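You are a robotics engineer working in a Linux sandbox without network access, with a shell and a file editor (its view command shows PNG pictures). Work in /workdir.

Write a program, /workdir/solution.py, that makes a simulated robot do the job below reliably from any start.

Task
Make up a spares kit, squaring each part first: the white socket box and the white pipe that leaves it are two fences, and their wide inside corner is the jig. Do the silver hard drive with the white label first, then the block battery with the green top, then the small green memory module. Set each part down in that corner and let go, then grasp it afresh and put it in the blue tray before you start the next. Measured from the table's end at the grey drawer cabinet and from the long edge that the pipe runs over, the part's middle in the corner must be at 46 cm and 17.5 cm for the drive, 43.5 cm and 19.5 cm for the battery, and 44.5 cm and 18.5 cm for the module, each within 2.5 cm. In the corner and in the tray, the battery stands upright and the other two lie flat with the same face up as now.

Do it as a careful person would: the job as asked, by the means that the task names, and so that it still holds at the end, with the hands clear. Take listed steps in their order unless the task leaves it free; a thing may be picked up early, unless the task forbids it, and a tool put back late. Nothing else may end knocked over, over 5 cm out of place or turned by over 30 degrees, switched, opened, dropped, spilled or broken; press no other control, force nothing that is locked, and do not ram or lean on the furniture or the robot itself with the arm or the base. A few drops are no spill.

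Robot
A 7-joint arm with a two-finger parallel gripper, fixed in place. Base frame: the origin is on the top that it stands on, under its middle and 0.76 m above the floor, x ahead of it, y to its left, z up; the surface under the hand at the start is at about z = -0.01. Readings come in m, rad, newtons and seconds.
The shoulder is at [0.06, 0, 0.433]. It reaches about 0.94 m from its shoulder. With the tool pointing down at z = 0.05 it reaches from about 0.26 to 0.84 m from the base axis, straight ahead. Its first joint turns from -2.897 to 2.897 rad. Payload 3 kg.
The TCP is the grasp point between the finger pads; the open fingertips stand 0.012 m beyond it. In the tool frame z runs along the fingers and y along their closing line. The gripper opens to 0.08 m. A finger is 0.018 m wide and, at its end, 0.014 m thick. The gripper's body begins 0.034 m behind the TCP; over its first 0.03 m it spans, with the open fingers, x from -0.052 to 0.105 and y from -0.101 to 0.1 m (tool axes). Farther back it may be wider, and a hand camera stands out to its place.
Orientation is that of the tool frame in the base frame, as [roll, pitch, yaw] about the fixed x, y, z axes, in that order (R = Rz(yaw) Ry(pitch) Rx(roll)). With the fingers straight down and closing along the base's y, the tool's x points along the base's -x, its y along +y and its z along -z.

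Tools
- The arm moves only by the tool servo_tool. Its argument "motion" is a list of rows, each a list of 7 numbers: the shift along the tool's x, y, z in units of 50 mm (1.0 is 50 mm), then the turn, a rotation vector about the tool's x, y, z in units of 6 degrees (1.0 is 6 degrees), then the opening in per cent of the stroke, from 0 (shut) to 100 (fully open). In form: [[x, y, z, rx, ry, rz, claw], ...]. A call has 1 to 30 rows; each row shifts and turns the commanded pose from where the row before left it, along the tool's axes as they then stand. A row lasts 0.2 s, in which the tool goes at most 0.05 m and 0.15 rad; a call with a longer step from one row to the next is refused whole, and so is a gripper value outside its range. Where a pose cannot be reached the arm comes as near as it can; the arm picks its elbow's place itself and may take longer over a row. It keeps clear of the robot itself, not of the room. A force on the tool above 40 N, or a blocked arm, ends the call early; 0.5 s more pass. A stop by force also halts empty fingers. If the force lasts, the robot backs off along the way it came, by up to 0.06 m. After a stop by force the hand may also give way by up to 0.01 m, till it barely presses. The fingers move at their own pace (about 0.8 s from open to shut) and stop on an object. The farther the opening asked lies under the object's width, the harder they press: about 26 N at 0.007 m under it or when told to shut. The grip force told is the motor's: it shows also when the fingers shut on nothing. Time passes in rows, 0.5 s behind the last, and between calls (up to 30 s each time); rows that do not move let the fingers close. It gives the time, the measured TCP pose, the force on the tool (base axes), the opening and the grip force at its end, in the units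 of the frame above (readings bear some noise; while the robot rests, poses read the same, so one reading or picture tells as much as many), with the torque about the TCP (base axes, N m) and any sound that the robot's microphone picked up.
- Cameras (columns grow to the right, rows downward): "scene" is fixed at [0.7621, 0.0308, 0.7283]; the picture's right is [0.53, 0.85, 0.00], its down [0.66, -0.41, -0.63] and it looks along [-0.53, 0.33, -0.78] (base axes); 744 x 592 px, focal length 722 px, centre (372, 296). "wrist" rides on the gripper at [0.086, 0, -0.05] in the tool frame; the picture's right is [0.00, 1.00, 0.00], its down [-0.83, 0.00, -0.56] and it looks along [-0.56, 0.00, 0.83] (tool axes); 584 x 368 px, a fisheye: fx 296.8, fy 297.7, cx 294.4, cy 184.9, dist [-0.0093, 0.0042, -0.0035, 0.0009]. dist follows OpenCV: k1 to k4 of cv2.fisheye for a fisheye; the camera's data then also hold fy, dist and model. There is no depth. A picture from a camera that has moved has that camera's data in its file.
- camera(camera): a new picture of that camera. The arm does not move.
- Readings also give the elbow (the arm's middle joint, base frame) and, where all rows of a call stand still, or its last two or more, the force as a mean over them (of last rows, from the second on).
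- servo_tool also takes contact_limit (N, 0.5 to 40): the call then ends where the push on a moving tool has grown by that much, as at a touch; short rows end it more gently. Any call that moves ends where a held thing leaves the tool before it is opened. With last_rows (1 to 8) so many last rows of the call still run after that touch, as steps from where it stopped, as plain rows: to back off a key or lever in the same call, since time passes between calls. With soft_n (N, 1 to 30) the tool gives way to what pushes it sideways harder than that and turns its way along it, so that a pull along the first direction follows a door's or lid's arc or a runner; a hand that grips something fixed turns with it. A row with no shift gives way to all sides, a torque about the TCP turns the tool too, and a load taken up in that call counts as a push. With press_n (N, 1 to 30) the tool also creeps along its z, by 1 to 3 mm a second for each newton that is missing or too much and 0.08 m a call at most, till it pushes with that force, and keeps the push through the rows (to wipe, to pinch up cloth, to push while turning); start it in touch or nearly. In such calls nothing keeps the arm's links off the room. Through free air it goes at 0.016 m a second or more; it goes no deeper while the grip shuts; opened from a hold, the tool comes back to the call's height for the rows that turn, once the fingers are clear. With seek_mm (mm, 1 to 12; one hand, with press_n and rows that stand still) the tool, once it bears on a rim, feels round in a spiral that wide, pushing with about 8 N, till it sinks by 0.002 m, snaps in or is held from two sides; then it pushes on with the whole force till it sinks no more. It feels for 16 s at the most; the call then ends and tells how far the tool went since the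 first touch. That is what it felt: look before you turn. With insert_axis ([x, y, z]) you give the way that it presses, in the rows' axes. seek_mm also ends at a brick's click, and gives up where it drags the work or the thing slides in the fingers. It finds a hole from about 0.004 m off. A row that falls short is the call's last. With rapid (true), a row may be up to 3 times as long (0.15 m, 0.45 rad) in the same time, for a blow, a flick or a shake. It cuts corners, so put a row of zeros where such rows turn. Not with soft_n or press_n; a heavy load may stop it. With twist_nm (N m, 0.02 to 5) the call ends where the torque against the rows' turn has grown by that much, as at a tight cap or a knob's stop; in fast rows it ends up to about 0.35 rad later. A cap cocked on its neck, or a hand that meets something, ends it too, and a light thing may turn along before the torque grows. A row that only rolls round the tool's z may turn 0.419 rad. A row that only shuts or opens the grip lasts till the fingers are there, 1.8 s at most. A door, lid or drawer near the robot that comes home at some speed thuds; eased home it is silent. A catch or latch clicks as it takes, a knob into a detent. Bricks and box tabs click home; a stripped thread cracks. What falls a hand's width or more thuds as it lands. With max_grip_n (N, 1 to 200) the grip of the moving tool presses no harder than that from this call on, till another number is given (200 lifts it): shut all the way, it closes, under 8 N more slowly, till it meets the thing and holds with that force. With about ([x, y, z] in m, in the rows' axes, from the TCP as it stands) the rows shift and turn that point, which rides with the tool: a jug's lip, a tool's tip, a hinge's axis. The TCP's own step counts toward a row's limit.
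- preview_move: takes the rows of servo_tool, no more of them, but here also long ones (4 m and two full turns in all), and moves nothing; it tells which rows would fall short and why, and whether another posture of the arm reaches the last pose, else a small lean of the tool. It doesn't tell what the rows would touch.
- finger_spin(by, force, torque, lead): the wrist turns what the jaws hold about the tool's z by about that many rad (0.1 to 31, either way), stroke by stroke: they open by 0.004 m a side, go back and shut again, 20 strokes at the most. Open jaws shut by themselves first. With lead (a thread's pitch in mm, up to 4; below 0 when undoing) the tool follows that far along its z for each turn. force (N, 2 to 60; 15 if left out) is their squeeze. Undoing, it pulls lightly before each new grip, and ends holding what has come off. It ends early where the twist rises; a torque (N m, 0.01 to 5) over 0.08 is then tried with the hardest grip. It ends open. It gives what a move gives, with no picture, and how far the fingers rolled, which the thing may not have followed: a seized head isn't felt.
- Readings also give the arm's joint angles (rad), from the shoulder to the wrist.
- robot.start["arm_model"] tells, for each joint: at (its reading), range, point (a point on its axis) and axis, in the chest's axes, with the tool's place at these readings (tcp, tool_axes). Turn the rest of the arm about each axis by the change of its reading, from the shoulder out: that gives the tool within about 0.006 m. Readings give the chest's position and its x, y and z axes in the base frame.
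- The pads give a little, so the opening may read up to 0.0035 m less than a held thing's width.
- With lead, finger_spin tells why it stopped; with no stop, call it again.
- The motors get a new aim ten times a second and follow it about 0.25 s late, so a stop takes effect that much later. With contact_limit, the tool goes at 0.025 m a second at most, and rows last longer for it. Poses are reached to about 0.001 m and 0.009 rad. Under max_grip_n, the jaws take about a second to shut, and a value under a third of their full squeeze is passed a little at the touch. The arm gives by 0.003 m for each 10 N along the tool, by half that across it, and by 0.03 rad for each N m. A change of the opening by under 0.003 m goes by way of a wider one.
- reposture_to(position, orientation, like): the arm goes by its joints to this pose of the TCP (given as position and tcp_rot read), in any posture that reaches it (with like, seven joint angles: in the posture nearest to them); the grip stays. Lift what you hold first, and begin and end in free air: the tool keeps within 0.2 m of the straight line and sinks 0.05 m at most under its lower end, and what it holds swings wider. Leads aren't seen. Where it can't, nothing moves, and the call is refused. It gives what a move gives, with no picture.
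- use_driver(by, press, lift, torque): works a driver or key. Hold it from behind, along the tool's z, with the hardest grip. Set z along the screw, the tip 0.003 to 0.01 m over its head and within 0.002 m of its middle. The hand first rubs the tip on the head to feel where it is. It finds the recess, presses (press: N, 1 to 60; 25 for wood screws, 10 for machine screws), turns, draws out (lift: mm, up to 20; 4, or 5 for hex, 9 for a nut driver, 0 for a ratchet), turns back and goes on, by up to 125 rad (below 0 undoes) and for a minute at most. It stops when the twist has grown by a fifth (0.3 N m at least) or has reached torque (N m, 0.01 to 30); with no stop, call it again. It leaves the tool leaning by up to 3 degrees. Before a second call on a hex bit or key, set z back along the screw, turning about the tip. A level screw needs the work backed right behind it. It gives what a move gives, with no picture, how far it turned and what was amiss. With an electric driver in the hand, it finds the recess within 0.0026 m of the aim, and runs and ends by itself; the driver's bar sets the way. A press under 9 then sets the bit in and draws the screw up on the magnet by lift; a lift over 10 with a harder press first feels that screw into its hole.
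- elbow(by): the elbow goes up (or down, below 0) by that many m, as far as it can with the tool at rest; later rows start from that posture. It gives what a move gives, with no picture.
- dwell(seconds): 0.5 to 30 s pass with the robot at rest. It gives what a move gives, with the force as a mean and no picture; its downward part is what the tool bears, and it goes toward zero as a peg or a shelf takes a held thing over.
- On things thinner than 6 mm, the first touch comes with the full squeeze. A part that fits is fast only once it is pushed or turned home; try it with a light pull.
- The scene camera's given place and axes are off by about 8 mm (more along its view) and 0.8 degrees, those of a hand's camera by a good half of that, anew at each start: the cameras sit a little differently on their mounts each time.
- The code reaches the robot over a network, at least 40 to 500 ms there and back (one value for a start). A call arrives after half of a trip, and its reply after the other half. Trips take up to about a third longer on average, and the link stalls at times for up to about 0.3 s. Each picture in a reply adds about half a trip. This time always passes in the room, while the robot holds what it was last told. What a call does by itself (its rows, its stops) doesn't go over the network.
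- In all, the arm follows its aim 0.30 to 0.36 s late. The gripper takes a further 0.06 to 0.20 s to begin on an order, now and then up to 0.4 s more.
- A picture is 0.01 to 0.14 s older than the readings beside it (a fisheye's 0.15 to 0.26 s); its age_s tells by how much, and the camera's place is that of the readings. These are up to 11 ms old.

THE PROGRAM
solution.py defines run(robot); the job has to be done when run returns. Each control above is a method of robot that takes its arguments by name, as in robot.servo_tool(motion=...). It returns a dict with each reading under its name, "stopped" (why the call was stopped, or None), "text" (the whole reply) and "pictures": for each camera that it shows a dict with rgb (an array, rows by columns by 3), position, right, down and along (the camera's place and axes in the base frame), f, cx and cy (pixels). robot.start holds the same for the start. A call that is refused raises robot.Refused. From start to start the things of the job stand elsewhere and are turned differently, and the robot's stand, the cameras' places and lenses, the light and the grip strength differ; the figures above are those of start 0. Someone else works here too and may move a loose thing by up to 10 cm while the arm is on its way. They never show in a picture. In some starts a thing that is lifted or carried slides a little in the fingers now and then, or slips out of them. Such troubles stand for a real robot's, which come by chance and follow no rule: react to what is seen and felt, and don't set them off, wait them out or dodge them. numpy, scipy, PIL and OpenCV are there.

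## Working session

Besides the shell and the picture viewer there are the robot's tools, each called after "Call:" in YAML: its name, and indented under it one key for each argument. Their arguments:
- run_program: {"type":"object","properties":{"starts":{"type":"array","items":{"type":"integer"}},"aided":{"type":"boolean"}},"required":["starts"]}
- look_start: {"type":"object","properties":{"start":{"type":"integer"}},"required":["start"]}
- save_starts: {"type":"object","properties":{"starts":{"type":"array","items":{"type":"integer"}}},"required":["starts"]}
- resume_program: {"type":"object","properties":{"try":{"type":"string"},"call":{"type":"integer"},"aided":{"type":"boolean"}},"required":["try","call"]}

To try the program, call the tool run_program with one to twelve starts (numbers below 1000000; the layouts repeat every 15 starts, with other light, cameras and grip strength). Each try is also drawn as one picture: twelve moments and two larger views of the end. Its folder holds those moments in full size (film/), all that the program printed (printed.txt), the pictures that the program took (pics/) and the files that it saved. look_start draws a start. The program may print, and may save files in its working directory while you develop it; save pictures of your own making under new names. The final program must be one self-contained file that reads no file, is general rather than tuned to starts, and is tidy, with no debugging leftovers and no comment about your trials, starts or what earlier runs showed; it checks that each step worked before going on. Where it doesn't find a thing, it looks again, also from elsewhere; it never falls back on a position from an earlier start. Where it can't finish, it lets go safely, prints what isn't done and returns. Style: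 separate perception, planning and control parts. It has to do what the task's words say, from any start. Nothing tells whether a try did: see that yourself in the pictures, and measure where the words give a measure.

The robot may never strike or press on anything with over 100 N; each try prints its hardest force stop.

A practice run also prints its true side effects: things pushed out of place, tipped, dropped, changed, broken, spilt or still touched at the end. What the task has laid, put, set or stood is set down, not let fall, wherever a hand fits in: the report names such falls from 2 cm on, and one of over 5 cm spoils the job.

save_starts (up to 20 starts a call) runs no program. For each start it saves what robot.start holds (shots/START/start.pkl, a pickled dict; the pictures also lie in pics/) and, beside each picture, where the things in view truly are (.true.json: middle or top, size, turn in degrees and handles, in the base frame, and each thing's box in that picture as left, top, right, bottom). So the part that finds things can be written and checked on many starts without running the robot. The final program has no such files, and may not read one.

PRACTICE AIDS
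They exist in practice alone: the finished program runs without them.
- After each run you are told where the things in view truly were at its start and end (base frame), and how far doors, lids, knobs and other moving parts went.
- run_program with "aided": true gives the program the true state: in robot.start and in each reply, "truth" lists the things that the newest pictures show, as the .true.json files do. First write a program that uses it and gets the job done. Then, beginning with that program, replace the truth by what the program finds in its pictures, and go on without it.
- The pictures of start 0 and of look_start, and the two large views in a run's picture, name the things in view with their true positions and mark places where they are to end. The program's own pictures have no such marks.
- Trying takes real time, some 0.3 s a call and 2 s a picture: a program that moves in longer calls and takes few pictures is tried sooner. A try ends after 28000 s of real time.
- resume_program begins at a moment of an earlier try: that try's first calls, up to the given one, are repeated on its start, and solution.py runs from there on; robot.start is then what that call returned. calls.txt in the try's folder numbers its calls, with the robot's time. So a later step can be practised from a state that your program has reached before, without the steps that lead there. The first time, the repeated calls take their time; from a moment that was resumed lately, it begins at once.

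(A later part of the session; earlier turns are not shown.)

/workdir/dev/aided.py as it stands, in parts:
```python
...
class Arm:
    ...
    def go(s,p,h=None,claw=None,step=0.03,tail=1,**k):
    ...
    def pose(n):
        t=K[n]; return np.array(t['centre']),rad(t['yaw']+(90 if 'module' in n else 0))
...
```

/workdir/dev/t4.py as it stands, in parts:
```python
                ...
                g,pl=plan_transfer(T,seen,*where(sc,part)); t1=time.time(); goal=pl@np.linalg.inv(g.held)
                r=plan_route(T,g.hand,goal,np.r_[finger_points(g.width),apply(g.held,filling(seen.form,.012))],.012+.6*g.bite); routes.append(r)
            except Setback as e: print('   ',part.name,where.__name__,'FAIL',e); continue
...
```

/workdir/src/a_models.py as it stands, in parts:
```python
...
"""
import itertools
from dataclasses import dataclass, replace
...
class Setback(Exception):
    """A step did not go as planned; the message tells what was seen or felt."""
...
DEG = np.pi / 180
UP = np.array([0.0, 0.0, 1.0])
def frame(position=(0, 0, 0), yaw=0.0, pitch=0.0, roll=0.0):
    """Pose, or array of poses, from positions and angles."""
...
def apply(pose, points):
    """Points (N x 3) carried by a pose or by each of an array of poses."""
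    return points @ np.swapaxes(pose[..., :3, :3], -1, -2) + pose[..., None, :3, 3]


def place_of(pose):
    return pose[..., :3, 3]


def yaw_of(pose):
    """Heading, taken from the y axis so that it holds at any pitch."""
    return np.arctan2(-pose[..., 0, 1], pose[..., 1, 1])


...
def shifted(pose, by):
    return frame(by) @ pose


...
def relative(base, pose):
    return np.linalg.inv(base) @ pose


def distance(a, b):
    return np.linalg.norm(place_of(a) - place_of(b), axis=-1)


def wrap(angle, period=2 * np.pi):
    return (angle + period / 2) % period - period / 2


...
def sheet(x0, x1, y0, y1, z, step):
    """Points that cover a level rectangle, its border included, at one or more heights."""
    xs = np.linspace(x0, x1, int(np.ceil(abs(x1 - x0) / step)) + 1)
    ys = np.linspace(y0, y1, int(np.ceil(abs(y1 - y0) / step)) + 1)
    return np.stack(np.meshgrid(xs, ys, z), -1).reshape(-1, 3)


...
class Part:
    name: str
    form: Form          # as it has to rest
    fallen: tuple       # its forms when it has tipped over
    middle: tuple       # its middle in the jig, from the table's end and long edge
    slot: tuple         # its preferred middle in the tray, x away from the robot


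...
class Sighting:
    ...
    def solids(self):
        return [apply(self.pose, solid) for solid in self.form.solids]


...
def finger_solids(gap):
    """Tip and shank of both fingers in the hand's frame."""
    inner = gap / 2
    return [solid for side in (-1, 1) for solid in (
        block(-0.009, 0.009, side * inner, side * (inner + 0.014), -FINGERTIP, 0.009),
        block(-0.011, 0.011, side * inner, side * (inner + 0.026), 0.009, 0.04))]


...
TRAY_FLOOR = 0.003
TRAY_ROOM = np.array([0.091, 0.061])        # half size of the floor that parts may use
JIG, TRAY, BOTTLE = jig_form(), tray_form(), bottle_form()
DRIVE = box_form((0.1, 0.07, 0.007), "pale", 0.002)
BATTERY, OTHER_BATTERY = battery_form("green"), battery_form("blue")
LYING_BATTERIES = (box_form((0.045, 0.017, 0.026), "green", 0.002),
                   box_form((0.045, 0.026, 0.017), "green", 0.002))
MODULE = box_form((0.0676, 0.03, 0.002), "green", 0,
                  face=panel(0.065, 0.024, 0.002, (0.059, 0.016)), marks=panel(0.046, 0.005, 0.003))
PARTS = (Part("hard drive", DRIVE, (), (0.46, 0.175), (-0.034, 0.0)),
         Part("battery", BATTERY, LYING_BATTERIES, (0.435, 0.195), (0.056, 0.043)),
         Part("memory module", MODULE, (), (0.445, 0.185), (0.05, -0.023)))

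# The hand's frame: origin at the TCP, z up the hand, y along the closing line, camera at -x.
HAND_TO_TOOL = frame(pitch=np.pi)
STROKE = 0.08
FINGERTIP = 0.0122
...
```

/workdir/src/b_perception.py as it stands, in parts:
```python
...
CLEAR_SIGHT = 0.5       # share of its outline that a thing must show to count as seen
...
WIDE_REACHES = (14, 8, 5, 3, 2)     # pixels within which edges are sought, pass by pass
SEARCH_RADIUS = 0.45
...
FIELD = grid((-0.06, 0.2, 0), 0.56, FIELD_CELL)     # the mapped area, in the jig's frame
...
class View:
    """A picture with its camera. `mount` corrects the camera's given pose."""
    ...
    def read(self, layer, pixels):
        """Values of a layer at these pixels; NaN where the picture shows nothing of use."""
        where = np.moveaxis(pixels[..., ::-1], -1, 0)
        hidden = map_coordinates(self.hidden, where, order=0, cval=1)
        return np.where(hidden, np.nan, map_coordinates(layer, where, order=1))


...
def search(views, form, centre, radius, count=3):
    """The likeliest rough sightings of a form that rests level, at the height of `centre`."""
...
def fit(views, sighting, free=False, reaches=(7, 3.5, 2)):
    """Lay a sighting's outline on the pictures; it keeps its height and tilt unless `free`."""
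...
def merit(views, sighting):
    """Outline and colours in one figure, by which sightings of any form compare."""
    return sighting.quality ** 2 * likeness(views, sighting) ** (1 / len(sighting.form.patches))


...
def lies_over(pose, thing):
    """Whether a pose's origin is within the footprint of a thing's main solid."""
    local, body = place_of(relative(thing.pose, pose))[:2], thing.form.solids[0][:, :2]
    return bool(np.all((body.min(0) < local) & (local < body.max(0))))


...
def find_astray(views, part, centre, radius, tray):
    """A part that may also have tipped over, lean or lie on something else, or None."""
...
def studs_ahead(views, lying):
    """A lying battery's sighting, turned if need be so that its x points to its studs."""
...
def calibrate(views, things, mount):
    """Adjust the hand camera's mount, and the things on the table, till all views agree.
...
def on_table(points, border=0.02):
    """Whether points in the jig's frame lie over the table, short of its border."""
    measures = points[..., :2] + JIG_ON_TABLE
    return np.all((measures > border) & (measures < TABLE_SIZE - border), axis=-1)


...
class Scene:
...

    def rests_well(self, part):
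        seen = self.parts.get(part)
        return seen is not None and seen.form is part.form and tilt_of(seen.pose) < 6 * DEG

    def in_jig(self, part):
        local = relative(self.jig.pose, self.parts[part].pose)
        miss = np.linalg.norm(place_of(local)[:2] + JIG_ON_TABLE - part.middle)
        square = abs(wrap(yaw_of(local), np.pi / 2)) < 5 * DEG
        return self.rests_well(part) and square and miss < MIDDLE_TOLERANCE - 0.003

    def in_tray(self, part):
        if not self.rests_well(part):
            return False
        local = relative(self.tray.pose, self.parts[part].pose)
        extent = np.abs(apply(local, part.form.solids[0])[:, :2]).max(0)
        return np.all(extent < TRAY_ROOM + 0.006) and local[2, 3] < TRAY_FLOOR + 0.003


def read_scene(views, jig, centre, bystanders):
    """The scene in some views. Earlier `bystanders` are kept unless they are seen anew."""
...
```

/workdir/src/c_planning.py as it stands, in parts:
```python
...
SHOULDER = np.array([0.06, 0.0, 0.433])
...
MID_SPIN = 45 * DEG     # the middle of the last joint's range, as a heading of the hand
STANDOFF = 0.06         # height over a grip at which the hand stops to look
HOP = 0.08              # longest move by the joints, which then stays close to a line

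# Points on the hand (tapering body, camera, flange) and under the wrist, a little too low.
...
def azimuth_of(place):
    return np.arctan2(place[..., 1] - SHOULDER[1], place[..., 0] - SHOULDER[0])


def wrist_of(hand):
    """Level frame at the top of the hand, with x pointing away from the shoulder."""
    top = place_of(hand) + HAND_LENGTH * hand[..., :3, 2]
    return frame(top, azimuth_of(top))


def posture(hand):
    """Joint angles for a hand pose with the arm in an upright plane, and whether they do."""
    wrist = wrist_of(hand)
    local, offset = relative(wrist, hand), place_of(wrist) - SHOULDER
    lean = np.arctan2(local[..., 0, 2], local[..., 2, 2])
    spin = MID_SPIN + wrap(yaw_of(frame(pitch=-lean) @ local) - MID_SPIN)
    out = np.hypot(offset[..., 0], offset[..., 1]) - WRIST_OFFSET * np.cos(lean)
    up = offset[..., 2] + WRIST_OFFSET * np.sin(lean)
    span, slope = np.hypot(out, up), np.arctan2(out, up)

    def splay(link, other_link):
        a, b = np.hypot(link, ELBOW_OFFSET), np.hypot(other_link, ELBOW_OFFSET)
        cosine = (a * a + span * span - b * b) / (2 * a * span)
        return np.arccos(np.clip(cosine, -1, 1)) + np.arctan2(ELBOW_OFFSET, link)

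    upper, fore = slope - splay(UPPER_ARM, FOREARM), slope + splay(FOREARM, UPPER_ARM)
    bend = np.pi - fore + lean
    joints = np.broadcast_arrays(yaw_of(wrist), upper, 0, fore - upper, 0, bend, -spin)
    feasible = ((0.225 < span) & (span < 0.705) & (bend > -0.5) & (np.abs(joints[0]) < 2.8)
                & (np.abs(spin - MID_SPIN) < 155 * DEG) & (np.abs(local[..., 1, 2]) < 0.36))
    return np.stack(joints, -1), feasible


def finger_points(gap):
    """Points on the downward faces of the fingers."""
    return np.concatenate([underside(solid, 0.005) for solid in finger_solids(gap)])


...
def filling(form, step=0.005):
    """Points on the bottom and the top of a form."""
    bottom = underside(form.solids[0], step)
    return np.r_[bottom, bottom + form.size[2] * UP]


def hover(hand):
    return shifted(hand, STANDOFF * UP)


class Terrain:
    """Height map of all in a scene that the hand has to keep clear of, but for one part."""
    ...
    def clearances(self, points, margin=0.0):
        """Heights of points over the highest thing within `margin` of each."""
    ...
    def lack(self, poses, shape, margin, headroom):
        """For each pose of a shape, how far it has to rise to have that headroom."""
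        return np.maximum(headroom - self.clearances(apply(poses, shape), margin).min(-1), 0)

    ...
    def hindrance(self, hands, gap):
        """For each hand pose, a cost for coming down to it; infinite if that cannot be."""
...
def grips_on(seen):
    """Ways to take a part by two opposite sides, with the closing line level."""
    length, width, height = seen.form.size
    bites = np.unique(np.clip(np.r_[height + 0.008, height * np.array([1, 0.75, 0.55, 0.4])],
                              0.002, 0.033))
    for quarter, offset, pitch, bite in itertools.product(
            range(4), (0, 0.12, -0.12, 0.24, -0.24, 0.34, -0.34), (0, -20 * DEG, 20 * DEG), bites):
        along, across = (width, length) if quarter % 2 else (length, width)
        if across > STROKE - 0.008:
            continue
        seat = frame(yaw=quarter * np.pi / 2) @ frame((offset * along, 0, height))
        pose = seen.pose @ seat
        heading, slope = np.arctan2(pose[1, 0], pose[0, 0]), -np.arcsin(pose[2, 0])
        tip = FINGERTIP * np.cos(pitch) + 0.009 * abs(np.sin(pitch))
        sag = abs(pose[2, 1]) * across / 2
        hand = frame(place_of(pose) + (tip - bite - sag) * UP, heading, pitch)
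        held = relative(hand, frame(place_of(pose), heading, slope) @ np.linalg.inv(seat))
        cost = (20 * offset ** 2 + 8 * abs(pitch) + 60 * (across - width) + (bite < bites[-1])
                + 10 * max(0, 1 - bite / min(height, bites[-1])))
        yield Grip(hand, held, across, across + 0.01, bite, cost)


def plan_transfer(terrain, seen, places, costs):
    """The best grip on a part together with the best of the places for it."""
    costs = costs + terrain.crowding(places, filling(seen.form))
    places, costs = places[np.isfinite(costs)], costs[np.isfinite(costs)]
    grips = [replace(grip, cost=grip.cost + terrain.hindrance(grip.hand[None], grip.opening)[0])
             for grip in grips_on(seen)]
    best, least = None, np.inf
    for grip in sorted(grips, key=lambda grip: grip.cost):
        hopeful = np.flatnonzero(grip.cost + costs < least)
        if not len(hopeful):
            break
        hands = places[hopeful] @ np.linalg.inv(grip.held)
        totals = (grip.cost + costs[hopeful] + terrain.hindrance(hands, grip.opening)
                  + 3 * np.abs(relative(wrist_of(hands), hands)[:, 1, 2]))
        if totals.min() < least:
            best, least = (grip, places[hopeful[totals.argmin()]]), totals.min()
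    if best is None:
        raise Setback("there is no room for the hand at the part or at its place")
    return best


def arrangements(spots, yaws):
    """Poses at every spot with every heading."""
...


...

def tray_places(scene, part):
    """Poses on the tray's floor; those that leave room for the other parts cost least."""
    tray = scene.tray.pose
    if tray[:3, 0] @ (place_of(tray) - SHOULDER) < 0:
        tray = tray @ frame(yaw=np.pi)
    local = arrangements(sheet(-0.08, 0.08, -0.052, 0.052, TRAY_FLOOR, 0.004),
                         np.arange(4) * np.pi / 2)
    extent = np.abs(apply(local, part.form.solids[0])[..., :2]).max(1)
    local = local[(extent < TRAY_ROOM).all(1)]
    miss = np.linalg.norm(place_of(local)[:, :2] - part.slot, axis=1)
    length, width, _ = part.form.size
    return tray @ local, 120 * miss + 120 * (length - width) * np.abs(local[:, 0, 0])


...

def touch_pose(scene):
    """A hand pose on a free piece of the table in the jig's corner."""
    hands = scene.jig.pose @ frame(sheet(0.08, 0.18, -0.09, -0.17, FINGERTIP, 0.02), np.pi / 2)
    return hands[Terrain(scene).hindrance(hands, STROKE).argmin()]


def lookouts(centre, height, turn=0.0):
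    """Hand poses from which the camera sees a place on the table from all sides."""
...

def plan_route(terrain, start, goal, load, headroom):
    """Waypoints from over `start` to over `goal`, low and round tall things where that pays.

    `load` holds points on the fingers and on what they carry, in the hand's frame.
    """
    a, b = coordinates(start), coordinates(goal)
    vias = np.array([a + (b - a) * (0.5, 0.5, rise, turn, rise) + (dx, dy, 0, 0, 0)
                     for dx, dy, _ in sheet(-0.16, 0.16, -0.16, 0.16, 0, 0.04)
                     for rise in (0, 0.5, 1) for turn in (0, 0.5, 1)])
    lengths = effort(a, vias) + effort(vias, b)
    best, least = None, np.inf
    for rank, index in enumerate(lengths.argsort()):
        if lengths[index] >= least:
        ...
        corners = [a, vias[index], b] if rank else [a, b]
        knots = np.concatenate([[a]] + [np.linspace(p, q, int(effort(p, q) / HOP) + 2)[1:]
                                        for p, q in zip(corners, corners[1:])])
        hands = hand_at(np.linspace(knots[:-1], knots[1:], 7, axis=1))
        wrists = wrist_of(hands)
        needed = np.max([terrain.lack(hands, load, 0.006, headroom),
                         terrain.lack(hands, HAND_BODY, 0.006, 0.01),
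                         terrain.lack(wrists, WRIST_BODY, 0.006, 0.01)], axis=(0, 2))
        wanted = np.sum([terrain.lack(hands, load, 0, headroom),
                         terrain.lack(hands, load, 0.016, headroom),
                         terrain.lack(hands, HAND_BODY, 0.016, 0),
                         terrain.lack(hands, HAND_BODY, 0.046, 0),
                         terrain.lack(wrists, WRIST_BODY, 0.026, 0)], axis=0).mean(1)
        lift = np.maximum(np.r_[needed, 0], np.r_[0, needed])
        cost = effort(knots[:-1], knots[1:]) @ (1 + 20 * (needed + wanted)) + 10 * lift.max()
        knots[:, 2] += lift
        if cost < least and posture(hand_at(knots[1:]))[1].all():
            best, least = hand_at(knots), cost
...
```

```bash
cd /workdir && python - <<'EOF'
s=open('src/a_models.py').read()
s=s.replace("    slot: tuple         # its preferred middle in the tray, x away from the robot\n","")
i=s.index('PARTS = ('); j=s.index("# The hand's frame")
s=s[:i]+'''PARTS = (Part("hard drive", DRIVE, (), (0.46, 0.175)),
         Part("battery", BATTERY, LYING_BATTERIES, (0.435, 0.195)),
         Part("memory module", MODULE, (), (0.445, 0.185)))

# Ways to share the tray that leave room for the fingers: x, y and heading of each part.
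PACKINGS = np.array([[(-0.032, 0, 90 * DEG), (0.056, 0.042, 90 * DEG), (0.05, -0.022, 90 * DEG)],
                     [(-0.038, -0.004, 0), (-0.06, 0.048, 0), (0.054, -0.016, 0)]])

'''+s[j:]
open('src/a_models.py','w').write(s)
s=open('src/c_planning.py').read()
i=s.index('def tray_places'); j=s.index('def touch_pose')
s=s[:i]+'''def departure(form, poses, slots):
    """A cost for how far poses of a form are from their slots, in place and in heading."""
    turn = np.abs(np.sin(yaw_of(poses) - yaw_of(slots)))
    return 120 * (distance(poses, slots) + (form.size[0] - form.size[1]) * turn)


def tray_slot(scene, part):
    """The part's slot in the packing that best suits the hand and what is in the tray."""
    mirrored = np.concatenate([PACKINGS * (x, y, 1) for x in (1, -1) for y in (1, -1)])
    slots = scene.tray.pose @ frame(mirrored * (1, 1, 0) + TRAY_FLOOR * UP, mirrored[..., 2])
    terrain, costs = Terrain(scene, part), np.zeros(len(slots))
    for other, own in zip(PARTS, slots.swapaxes(0, 1)):
        if scene.in_tray(other):
            costs += 10 * departure(other.form, scene.parts[other].pose, own)
        else:
            both_ways = [terrain.hindrance(own @ frame(FINGERTIP * UP, yaw),
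                                           other.form.size[1] + PLAY) for yaw in (0, np.pi)]
            costs += np.min(both_ways, axis=0, initial=20)
    return slots[costs.argmin(), PARTS.index(part)]


def tray_places(scene, part):
    """Poses on the tray's floor; those near the part's slot cost least."""
    local = arrangements(sheet(-0.08, 0.08, -0.052, 0.052, TRAY_FLOOR, 0.004),
                         np.arange(4) * np.pi / 2)
    extent = np.abs(apply(local, part.form.solids[0])[..., :2]).max(1)
    places = scene.tray.pose @ local[(extent < TRAY_ROOM).all(1)]
    return places, departure(part.form, places, tray_slot(scene, part))


def spare_places(scene, part):
    """Poses on the free table at which a leaning or fallen part rests as it should.

    At a higher cost, a fallen one may also lie there, turned so that it is easy to stand up.
    """
    seen, spots = scene.parts[part], FIELD[::6, ::6]
    length, _, height = seen.form.size
    spots = apply(scene.jig.pose, spots[on_table(spots, 0.08)])
    spots = spots[Terrain(scene, part).clearances(spots, 0.03 + length / 2) > -0.001]
    places = arrangements(spots, np.arange(36) * 10 * DEG)
    costs = 10 * distance(places, seen.pose)
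    if seen.form is part.form:
        return places, costs
    upright = places @ frame((height / 2, 0, length / 2), pitch=-np.pi / 2)
    astray = np.abs(wrap(yaw_of(places) + np.pi - azimuth_of(place_of(places))))
    return np.r_[upright, places], np.r_[costs, costs + 15 + 10 * astray]


'''+s[j:]
s=s.replace("across + 0.01, bite","across + PLAY, bite").replace("if across > STROKE - 0.008:","if across + PLAY > STROKE + 0.001:")
s=s.replace("HOP = 0.08 ","PLAY = 0.01             # how much wider than a part the fingers open\nHOP = 0.08 ")
s=s.replace('''        cost = (20 * offset ** 2 + 8 * abs(pitch) + 60 * (across - width) + (bite < bites[-1])
                + 10 * max(0, 1 - bite / min(height, bites[-1])))
''','''        cost = (6 * abs(offset) + 10 * offset ** 2 + abs(pitch) * (10 + 0.03 / bite)
                + 60 * (across - width) + (bite < bites[-1])
                + 10 * max(0, 1 - bite / min(height, bites[-1])))
''')
s=s.replace('''        totals = (grip.cost + costs[hopeful] + terrain.hindrance(hands, grip.opening)
                  + 3 * np.abs(relative(wrist_of(hands), hands)[:, 1, 2]))
''','''        totals = grip.cost + costs[hopeful] + terrain.hindrance(hands, grip.opening)
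''')
s=s.replace('''    bend = np.pi - fore + lean
    joints = np.broadcast_arrays(yaw_of(wrist), upper, 0, fore - upper, 0, bend, -spin)
    feasible = ((0.225 < span) & (span < 0.705) & (bend > -0.5) & (np.abs(joints[0]) < 2.8)
                & (np.abs(spin - MID_SPIN) < 155 * DEG) & (np.abs(local[..., 1, 2]) < 0.36))
''','''    bend = np.pi - fore + lean
    joints = np.broadcast_arrays(yaw_of(wrist), upper, 0, fore - upper, 0, bend, -spin)
    in_plane = np.abs(local[..., 1, 2]) < 0.02 + 0.5 * np.abs(np.sin(bend))
    feasible = (in_plane & (0.225 < span) & (span < 0.705) & (bend > -0.5)
                & (np.abs(joints[0]) < 2.8) & (np.abs(spin - MID_SPIN) < 155 * DEG))
''')
s=s.replace('''        wanted = np.sum([terrain.lack(hands, load, 0, headroom),
''','''        wanted = np.sum([terrain.lack(hands, load.mean(0)[None], 0.026, headroom) * 4,
''')
open('src/c_planning.py','w').write(s)
EOF
cat > src/d_control.py <<'EOF'
# ======================================================================================
# Control
# ======================================================================================

ROW_SHIFT, ROW_TURN, MOST_ROWS = 0.05, 6 * DEG, 30      # units and limit of servo_tool


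class Arm:
    """The robot's controls in terms of the hand's frame."""

    def __init__(self, robot):
        self.robot = robot
        self.mount = np.eye(4)      # correction of the hand camera's given pose
        self.pause()
        self.opening = self.gap

    def _note(self, reply):
        """Keep a reply's readings; returns why the call ended early, if it did."""
        roll, pitch, yaw = reply["tcp_rot"]
        self.pose = frame(reply["position"], yaw, pitch, roll) @ HAND_TO_TOOL
        self.gap = reply["finger_gap"]
        return reply["stopped"]

    def _servo(self, steps, **guard):
        claw = np.clip(100 * self.opening / STROKE, 0, 100)
        rows = np.c_[steps, np.full(len(steps), claw)].tolist()
        for first in range(0, len(rows), MOST_ROWS):
            stop = self._note(self.robot.servo_tool(motion=rows[first:first + MOST_ROWS], **guard))
            if stop:
                return stop
        return None

    def _steps(self, goal, stride):
        """Rows, without the opening, that lead straight to a hand pose."""
        move = relative(self.pose @ HAND_TO_TOOL, goal @ HAND_TO_TOOL)
        turn = Rotation.from_matrix(move[:3, :3]).as_rotvec()
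        count = int(max(distance(self.pose, goal) / stride, np.linalg.norm(turn) / 0.1)) + 1
        shifts = Rotation.from_rotvec(np.outer(np.arange(count), -turn / count)).apply(place_of(move))
        return np.c_[shifts / ROW_SHIFT, np.tile(turn / ROW_TURN, (count, 1))] / count

    def pause(self):
        self._note(self.robot.dwell(seconds=0.5))

    def set_opening(self, opening):
        self.opening = opening
        self._servo(np.zeros((3, 6)))

    def glide(self, goal, stride=0.015):
        """Go in a straight line."""
        if stop := self._servo(self._steps(goal, stride)):
            raise Setback(stop)

    def feel(self, goal, stride=0.001, force=3):
        """Creep towards a pose; returns whether a touch ended the move."""
        return bool(self._servo(self._steps(goal, stride), contact_limit=force))

    def move(self, goal):
        """Go by the joints, which keeps the arm upright; straight if that will do or has to."""
        shift = np.linalg.norm((goal - self.pose)[:2, 3])
        if shift < 0.004 and np.abs(goal - self.pose)[:3, :3].max() < 0.05:
            self.glide(goal)
            return
        angles = Rotation.from_matrix((goal @ HAND_TO_TOOL)[:3, :3]).as_euler("xyz")
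        try:
            reply = self.robot.reposture_to(position=place_of(goal).tolist(),
                                            orientation=angles.tolist(),
                                            like=posture(goal)[0].tolist())
        except self.robot.Refused:
            self.glide(goal)
            return
        if stop := self._note(reply):
            raise Setback(stop)

    def look(self, held=()):
        """A view from the hand camera, blind to the fingers and to the solids they hold."""
        self.pause()
        picture = self.robot.camera(camera="wrist")["pictures"]["wrist"]
        return View(picture, self.mount,
                    [apply(self.pose, solid) for solid in (*finger_solids(self.gap), *held)])

    def overview(self):
        return View(self.robot.camera(camera="scene")["pictures"]["scene"])


EOF
cat > src/e_job.py <<'EOF'
# ======================================================================================
# The job
# ======================================================================================

SURVEY_HEIGHT = 0.31        # over the table, and over all that stands on it
MOST_ROUNDS = 24


class KitJob:
    """Works in rounds: survey the table, then do what the first unfinished part needs."""

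    def __init__(self, robot):
        self.arm = Arm(robot)
        self.scene = None
        self.packed = set()         # parts that were squared and then put in the tray
        self.taken_from = None      # hand pose at which the part in the fingers was taken
        self.setbacks = 0           # since a part was last packed

    def unfinished(self):
        return [part for part in PARTS if not (part in self.packed and self.scene.in_tray(part))]

    def work(self):
        """One round. Returns whether its survey showed the kit complete."""
        if self.scene is None:
            self.get_bearings()
        views = self.survey()
        if not self.unfinished():
            return True
        part = self.unfinished()[0]
        if part not in self.scene.parts or self.scene.parts[part].quality < 0.7:
            self.inspect(part, views)
        if not self.scene.rests_well(part):
            self.transfer(part, spare_places)
        elif part in self.unfinished():
            self.square_and_pack(part)
        return False

    def square_and_pack(self, part):
        self.packed.discard(part)
        self.transfer(part, jig_places)
        self.confirm(part)
        if not self.scene.in_jig(part):
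            raise Setback(f"the {part.name} does not sit square in the corner")
        self.transfer(part, tray_places)
        self.packed.add(part)
        self.setbacks = 0

    # ---- Looking ----

    def look_from(self, hands):
        views = []
        for hand in hands:
            self.travel(hand)
            views.append(self.arm.look())
        return views

    def find_workplace(self):
        """A rough place between jig and tray, by the fixed camera or by a sweep of the hand's."""
        if self.setbacks % 2 == 0:
            views = [self.arm.overview()]
        else:
            yaws = azimuth_of(place_of(self.arm.pose)) + np.array([-50, -25, 0, 25, 50]) * DEG
            views = self.look_from(frame(SHOULDER, yaws) @ frame((0.45, 0, 0)))
        found = [guess for form in (JIG, TRAY)
                 for guess in search(views, form, SHOULDER * (1, 1, 0), 0.95, 1)]
        if not found:
            raise Setback("neither the jig nor the tray is in sight")
        return np.mean([place_of(guess.pose) for guess in found], axis=0)

    def get_bearings(self):
        """Find the jig, feel the table's height and calibrate the hand camera."""
        arm = self.arm
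        arm.glide(frame((*arm.pose[:2, 3], SURVEY_HEIGHT + 0.03), yaw_of(arm.pose)))
        centre = self.find_workplace()
        views = self.look_from(lookouts(centre, SURVEY_HEIGHT))
        things = [guess for form in (JIG, TRAY)
                  for guess in search(views, form, centre, SEARCH_RADIUS, 1)]
        if len(things) < 2:
            raise Setback("the jig or the tray is not in sight")
        mount, (jig, _) = calibrate(views, things, np.eye(4))
        if fit(views, jig).quality < CLEAR_SIGHT:
            raise Setback("the jig is not in clear sight")
        scene = read_scene(views, jig, centre, {})

        # So far the table was taken to be at z = 0, and the mount has made up for that.
        spot = shifted(touch_pose(scene), (views[0].given - views[0].pose)[2, 3] * UP)
        views += self.look_from(shifted(spot, np.outer([SURVEY_HEIGHT - 0.02, 0.17, 0.09], UP)))
        blocked = arm.feel(shifted(spot, 0.02 * UP), stride=0.004)
        if blocked or not arm.feel(shifted(spot, -0.025 * UP)):
            raise Setback("the table is not felt where it was seen")
        rise = (arm.pose[2, 3] - FINGERTIP) * UP
        arm.glide(hover(arm.pose))
        things = [replace(thing, pose=shifted(thing.pose, rise))
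                  for thing in (scene.jig, scene.tray, *scene.parts.values())]
        mount = relative(views[0].given, shifted(views[0].given @ mount, rise))
        arm.mount, (jig, *_) = calibrate(views, things, mount)
        self.scene = read_scene(views, jig, centre, {})

    def survey(self):
        """Read the scene afresh; each setback changes where it is viewed from."""
        scene = self.scene
        centre = np.mean([place_of(thing.pose) for thing in scene.things()], axis=0)
        focus = (centre, place_of(scene.jig.pose), place_of(scene.tray.pose))[self.setbacks // 2 % 3]
        turn = (0, 15 * DEG, -20 * DEG)[self.setbacks % 3]
        views = self.look_from(lookouts(focus, SURVEY_HEIGHT, turn))
        self.scene = read_scene(views, scene.jig, centre, scene.bystanders)
        return views

    def inspect(self, part, views):
        """Take a closer look at a part that the survey did not show resting as it should."""
        scene = self.scene
        centre = (place_of(scene.jig.pose) + place_of(scene.tray.pose)) / 2
        seen = find_astray(views, part, centre, SEARCH_RADIUS, scene.tray)
        if seen is not None:
            place = place_of(seen.pose)
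            views = self.look_from(lookouts(place, 0.14))
            seen = find_astray(views, part, place, 0.12, scene.tray)
        if seen is None:
            raise Setback(f"the {part.name} is not in sight")
        scene.parts[part] = seen if seen.form is part.form else studs_ahead(views, seen)
        scene.clear_clutter(seen)

    def confirm(self, part):
        """Check from where the hand hovers that a part is where it is thought to be."""
        views = [self.arm.look()]
        seen = fit(views, self.scene.parts[part], reaches=WIDE_REACHES)
        if merit(views, seen) < 0.12:
            raise Setback(f"the {part.name} is not where it was")
        self.scene.parts[part] = seen
        return seen

    # ---- Moving ----

    def travel(self, goal):
        """Take the empty hand to a pose. Till the scene is known, that is over all things."""
        if self.scene is not None:
            fingers = finger_points(self.arm.opening)
            self.follow(plan_route(Terrain(self.scene), self.arm.pose, goal, fingers, 0.02, 0.16))
        self.follow([goal])

    def follow(self, route):
        for waypoint in route:
            if np.abs(waypoint - self.arm.pose).max() > 0.002:
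                self.arm.move(waypoint)

    def transfer(self, part, places):
        """Pick a part up, set it down at the best of some places and let go."""
        terrain, seen = Terrain(self.scene, part), self.scene.parts[part]
        grip, place = plan_transfer(terrain, seen, *places(self.scene, part))
        goal = place @ np.linalg.inv(grip.held)
        load = np.r_[finger_points(grip.width), apply(grip.held, filling(seen.form, 0.008))]
        self.travel(hover(grip.hand))
        hand = self.confirm(part).pose @ relative(seen.pose, grip.hand)
        self.pick_up(hand, grip)
        self.follow(plan_route(terrain, self.arm.pose, goal, load, 0.012 + 0.6 * grip.bite, 0.08))
        if lies_over(place, self.scene.tray):
            self.confirm_tray([apply(grip.held, solid) for solid in seen.form.solids])
        self.set_down(goal, grip)
        self.scene.parts[part] = replace(seen, pose=place)

    def confirm_tray(self, held):
        tray = fit([self.arm.look(held)], self.scene.tray, reaches=WIDE_REACHES)
        if tray.quality < 0.3 or distance(tray.pose, self.scene.tray.pose) > 0.007:
            raise Setback("the tray is not where it was")

    def pick_up(self, hand, grip):
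        arm = self.arm
        arm.opening = grip.opening
        arm.glide(hover(hand))
        blocked = arm.feel(shifted(hand, (grip.bite + 0.008) * UP), stride=0.004)
        if not blocked:
            arm.feel(shifted(hand, -0.003 * UP))
        if arm.pose[2, 3] > hand[2, 3] + max(0.003, grip.bite / 2):
            raise Setback("the fingers met something on the way down")
        arm.set_opening(0)
        if abs(arm.gap - grip.width) > 0.005:
            arm.set_opening(grip.opening)
            raise Setback("the fingers did not close on the part")
        self.taken_from = arm.pose

    def set_down(self, goal, grip):
        """Lower the part till it is felt to rest, which is early if it slid in the fingers."""
        arm = self.arm
        leeway = 0.004 + grip.bite
        touched = (arm.pose[2, 3] > goal[2, 3] + leeway + 0.008
                   and arm.feel(shifted(goal, (leeway + 0.004) * UP), stride=0.003))
        touched = touched or arm.feel(shifted(goal, -0.008 * UP))
        if arm.gap < grip.width - 0.005:
            raise Setback("the part slipped out of the fingers")
        if not touched or arm.pose[2, 3] > goal[2, 3] + leeway:
            raise Setback("the part does not come to rest at its place")
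        self.release()

    def release(self):
        arm = self.arm
        arm.set_opening(min(arm.gap + PLAY, STROKE))
        self.taken_from = None
        arm.glide(hover(arm.pose), stride=0.01)
        arm.set_opening(STROKE)

    def free_the_hand(self):
        """After a setback: put back what is still held, then lift the hand and open it."""
        arm, home = self.arm, self.taken_from
        if home is None or arm.gap < 0.005:
            self.taken_from = None
            arm.feel(hover(arm.pose), stride=0.005, force=20)
            arm.set_opening(STROKE)
            return
        load = sheet(-0.06, 0.06, -0.05, 0.05, -0.04, 0.008)
        try:
            self.follow(plan_route(Terrain(self.scene), arm.pose, home, load, 0.005, 0.08))
        finally:
            arm.feel(shifted(arm.pose, (home[2, 3] - 0.005 - arm.pose[2, 3]) * UP))
            self.release()


def run(robot):
    job = KitJob(robot)
    for _ in range(MOST_ROUNDS):
        try:
            if job.work():
                print("The kit is complete: all three parts were squared and are in the tray.")
                return
        except (Setback, robot.Refused) as setback:
            print(f"Setback: {setback}")
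            job.setbacks += 1
            with contextlib.suppress(Setback, robot.Refused):
                job.free_the_hand()
    print("Not done:", ", ".join(part.name for part in job.unfinished()) or "the final check")
EOF
python - <<'EOF'
s=open('/workdir/src/a_models.py').read()
s=s.replace("import itertools","import contextlib\nimport itertools")
open('/workdir/src/a_models.py','w').write(s)
s=open('/workdir/src/c_planning.py').read()
s=s.replace("HOP = 0.08              # longest move by the joints, which then stays close to a line\n","").replace("load, headroom):\n    \"\"\"Waypoints","load, headroom, hop):\n    \"\"\"Waypoints").replace("/ HOP)","/ hop)")
s=s.replace("""what they carry, in the hand's frame.
""","""what they carry, in the hand's frame. Waypoints
    are at most `hop` apart, so that a move by the joints stays close to the line.
""")
open('/workdir/src/c_planning.py','w').write(s)
s=open('/workdir/src/b_perception.py').read()
s=s.replace('''    def rests_well(''','''    def clear_clutter(self, seen):
        """Take a newly recognised thing out of the clutter."""
        local = apply(relative(seen.pose, self.jig.pose), FIELD)[..., :2]
        self.clutter[(np.abs(local) < np.divide(seen.form.size[:2], 2) + 0.015).all(-1)] = 0

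    def rests_well(''')
open('/workdir/src/b_perception.py','w').write(s)
s=open('/workdir/dev/t4.py').read()
s=s.replace(".012+.6*g.bite)",".012+.6*g.bite,.08)")
open('/workdir/dev/t4.py','w').write(s)
EOF
grep -n HOP src/*.py; python dev/t4.py 0 2 3 6 7 8 9
```

```text
layout 0 []
    hard dr jig_ t0.4+1.3 w0.07 b0.007 off0 p0 c2.0 h0.6 at [ 66. -54.] 90 z[23. 56. 56. 56. 56. 56.]
    hard dr tray t0.4+1.5 w0.07 b0.007 off-0 p0 c1.6 h0.7 at [32.  0.] -90 z[56. 57. 57. 56. 35. 34. 34.]
    battery jig_ t0.3+1.2 w0.017 b0.033 off9 p0 c7.6 h0.3 at [ 39. -26.] 90 z[32. 32. 37. 49. 49. 37.]
    battery tray t0.4+1.2 w0.017 b0.033 off-0 p0 c0.3 h0.3 at [-56. -40.] -90 z[48. 50. 50. 38. 38. 50. 50. 35.]
    memory  jig_ t0.2+1.4 w0.03 b0.002 off0 p0 c1.6 h0.7 at [ 51. -42.] 90 z[13. 13. 13. 13. 30. 30. 30.]
    memory  tray t0.3+1.2 w0.03 b0.002 off16 p0 c3.4 h2.7 at [-48.  20.] -90 z[53. 54. 54. 14. 13. 31. 31. 31.]
layout 2 []
    hard dr jig_ t0.4+1.3 w0.07 b0.007 off0 p0 c1.1 h0.8 at [ 66. -54.] -90 z[16. 23. 56. 56. 56. 56. 56.]
    hard dr tray t0.4+1.6 w0.07 b0.007 off0 p0 c1.8 h2.0 at [-16.   0.] -90 z[56. 57. 57. 57. 56. 56. 34. 34. 34.]
    battery jig_ t0.3+1.1 w0.017 b0.033 off0 p0 c0.4 h0.3 at [ 39. -26.] 90 z[32. 32. 32. 49. 49. 49.]
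    battery tray t0.3+1.2 w0.017 b0.033 off0 p0 c0.3 h0.3 at [56. 40.] -90 z[48. 50. 50. 38. 32. 32. 50. 50.]
    memory  jig_ t0.2+1.5 w0.03 b0.002 off8 p0 c2.6 h0.5 at [ 51. -42.] 90 z[13. 13. 37. 37. 37. 53. 53. 53. 53.]
    memory module tray_places FAIL there is no room for the hand at the part or at its place
layout 3 []
    hard dr jig_ t0.4+1.5 w0.07 b0.007 off0 p0 c1.8 h0.9 at [ 66. -54.] 90 z[16. 16. 16. 56. 56. 56. 56.]
    hard dr tray t0.4+1.6 w0.07 b0.007 off0 p0 c1.9 h0.7 at [32.  0.] 90 z[56. 57. 57. 57. 16. 34. 34. 34.]
    battery jig_ t0.3+1.1 w0.017 b0.033 off0 p0 c0.3 h0.3 at [ 39. -26.] 90 z[32. 32. 49. 49. 49.]
    battery tray t0.4+1.2 w0.017 b0.033 off0 p0 c0.3 h0.3 at [-56.  40.] -90 z[48. 50. 38. 32. 32. 50. 50.]
    memory  jig_ t0.2+1.5 w0.03 b0.002 off0 p0 c1.3 h1.0 at [ 51. -42.] 90 z[13. 13. 13. 13. 32. 32. 32. 30.]
    memory  tray t0.3+1.5 w0.03 b0.002 off23 p0 c4.8 h1.4 at [-52. -20.] 90 z[53. 54. 54. 54. 23. 23. 61. 61. 61.]
layout 6 []
    hard dr jig_ t0.3+1.2 w0.07 b0.007 off0 p0 c1.6 h0.6 at [ 66. -54.] 90 z[16. 35. 56. 56. 56. 56.]
    hard dr tray t0.3+1.5 w0.07 b0.007 off-0 p0 c1.6 h0.7 at [32.  0.] -90 z[56. 57. 57. 57. 18. 16. 34. 34. 34.]
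    battery jig_ t0.3+1.2 w0.017 b0.033 off0 p0 c0.4 h0.3 at [ 39. -26.] -90 z[32. 32. 38. 49. 49. 49.]
    battery tray t0.4+1.3 w0.017 b0.033 off-0 p0 c0.3 h0.3 at [-56. -40.] 90 z[48. 50. 50. 32. 32. 50. 50. 35.]
    memory  jig_ t0.2+1.3 w0.0676 b0.002 off0 p0 c4.4 h1.4 at [ 61. -34.] 180 z[13. 13. 13. 13. 30. 30. 30. 30.]
    memory module tray_places FAIL the arm finds no way there
layout 7 []
    hard dr jig_ t0.3+1.2 w0.07 b0.007 off-0 p0 c1.0 h0.6 at [ 66. -54.] -90 z[16. 16. 56. 56. 56. 56.]
    hard dr tray t0.3+1.4 w0.07 b0.007 off0 p0 c1.6 h0.7 at [32. -0.] 90 z[59. 60. 57. 57. 18. 34. 34. 34.]
    battery jig_places FAIL there is no room for the hand at the part or at its place
    battery tray_places FAIL there is no room for the hand at the part or at its place
    memory  jig_ t0.2+1.2 w0.03 b0.002 off0 p0 c1.3 h0.7 at [ 51. -42.] -90 z[13. 13. 13. 13. 30. 30. 30.]
    memory  tray t0.3+1.2 w0.03 b0.002 off0 p0 c1.7 h0.7 at [-52.  20.] 90 z[30. 52. 54. 20. 31. 31. 31.]
layout 8 []
    hard dr jig_ t0.3+1.2 w0.07 b0.007 off0 p0 c1.3 h0.6 at [ 66. -54.] -90 z[26. 26. 56. 56. 56. 56.]
    hard dr tray t0.3+1.4 w0.07 b0.007 off0 p0 c1.6 h0.7 at [-32.   0.] 90 z[56. 57. 57. 56. 35. 34. 34. 34.]
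    battery jig_ t0.3+1.2 w0.017 b0.033 off0 p0 c0.4 h0.3 at [ 39. -26.] 90 z[32. 32. 32. 49. 49. 49. 32.]
    battery tray t0.4+1.4 w0.017 b0.033 off0 p0 c0.3 h0.3 at [ 56. -40.] -90 z[71. 72. 72. 33. 32. 50. 50. 35.]
    memory module jig_places FAIL there is no room for the hand at the part or at its place
    memory module tray_places FAIL there is no room for the hand at the part or at its place
layout 9 []
    hard dr jig_ t0.3+1.3 w0.07 b0.007 off12 p0 c3.3 h0.3 at [ 66. -54.] -90 z[68. 68. 68. 56. 56.]
    hard dr tray t0.4+1.5 w0.07 b0.007 off0 p0 c1.6 h0.7 at [-32.   0.] 90 z[56. 57. 57. 56. 56. 34. 34.]
    battery jig_ t0.3+1.3 w0.026 b0.033 off6 p0 c8.0 h0.3 at [ 43. -20.] 0 z[32. 32. 32. 32. 32. 71. 71. 71.]
    battery tray t0.4+1.3 w0.026 b0.033 off0 p0 c1.3 h0.3 at [ 48. -36.] 180 z[48. 50. 50. 38. 32. 50. 50. 42.]
    memory  jig_ t0.2+1.4 w0.03 b0.002 off-8 p0 c3.9 h0.7 at [ 53. -42.] -90 z[13. 13. 13. 53. 53. 53. 30.]
    memory  tray t0.3+1.4 w0.03 b0.002 off23 p0 c4.5 h1.4 at [52. 20.] 90 z[52. 54. 54. 18. 31. 31. 31.]
```

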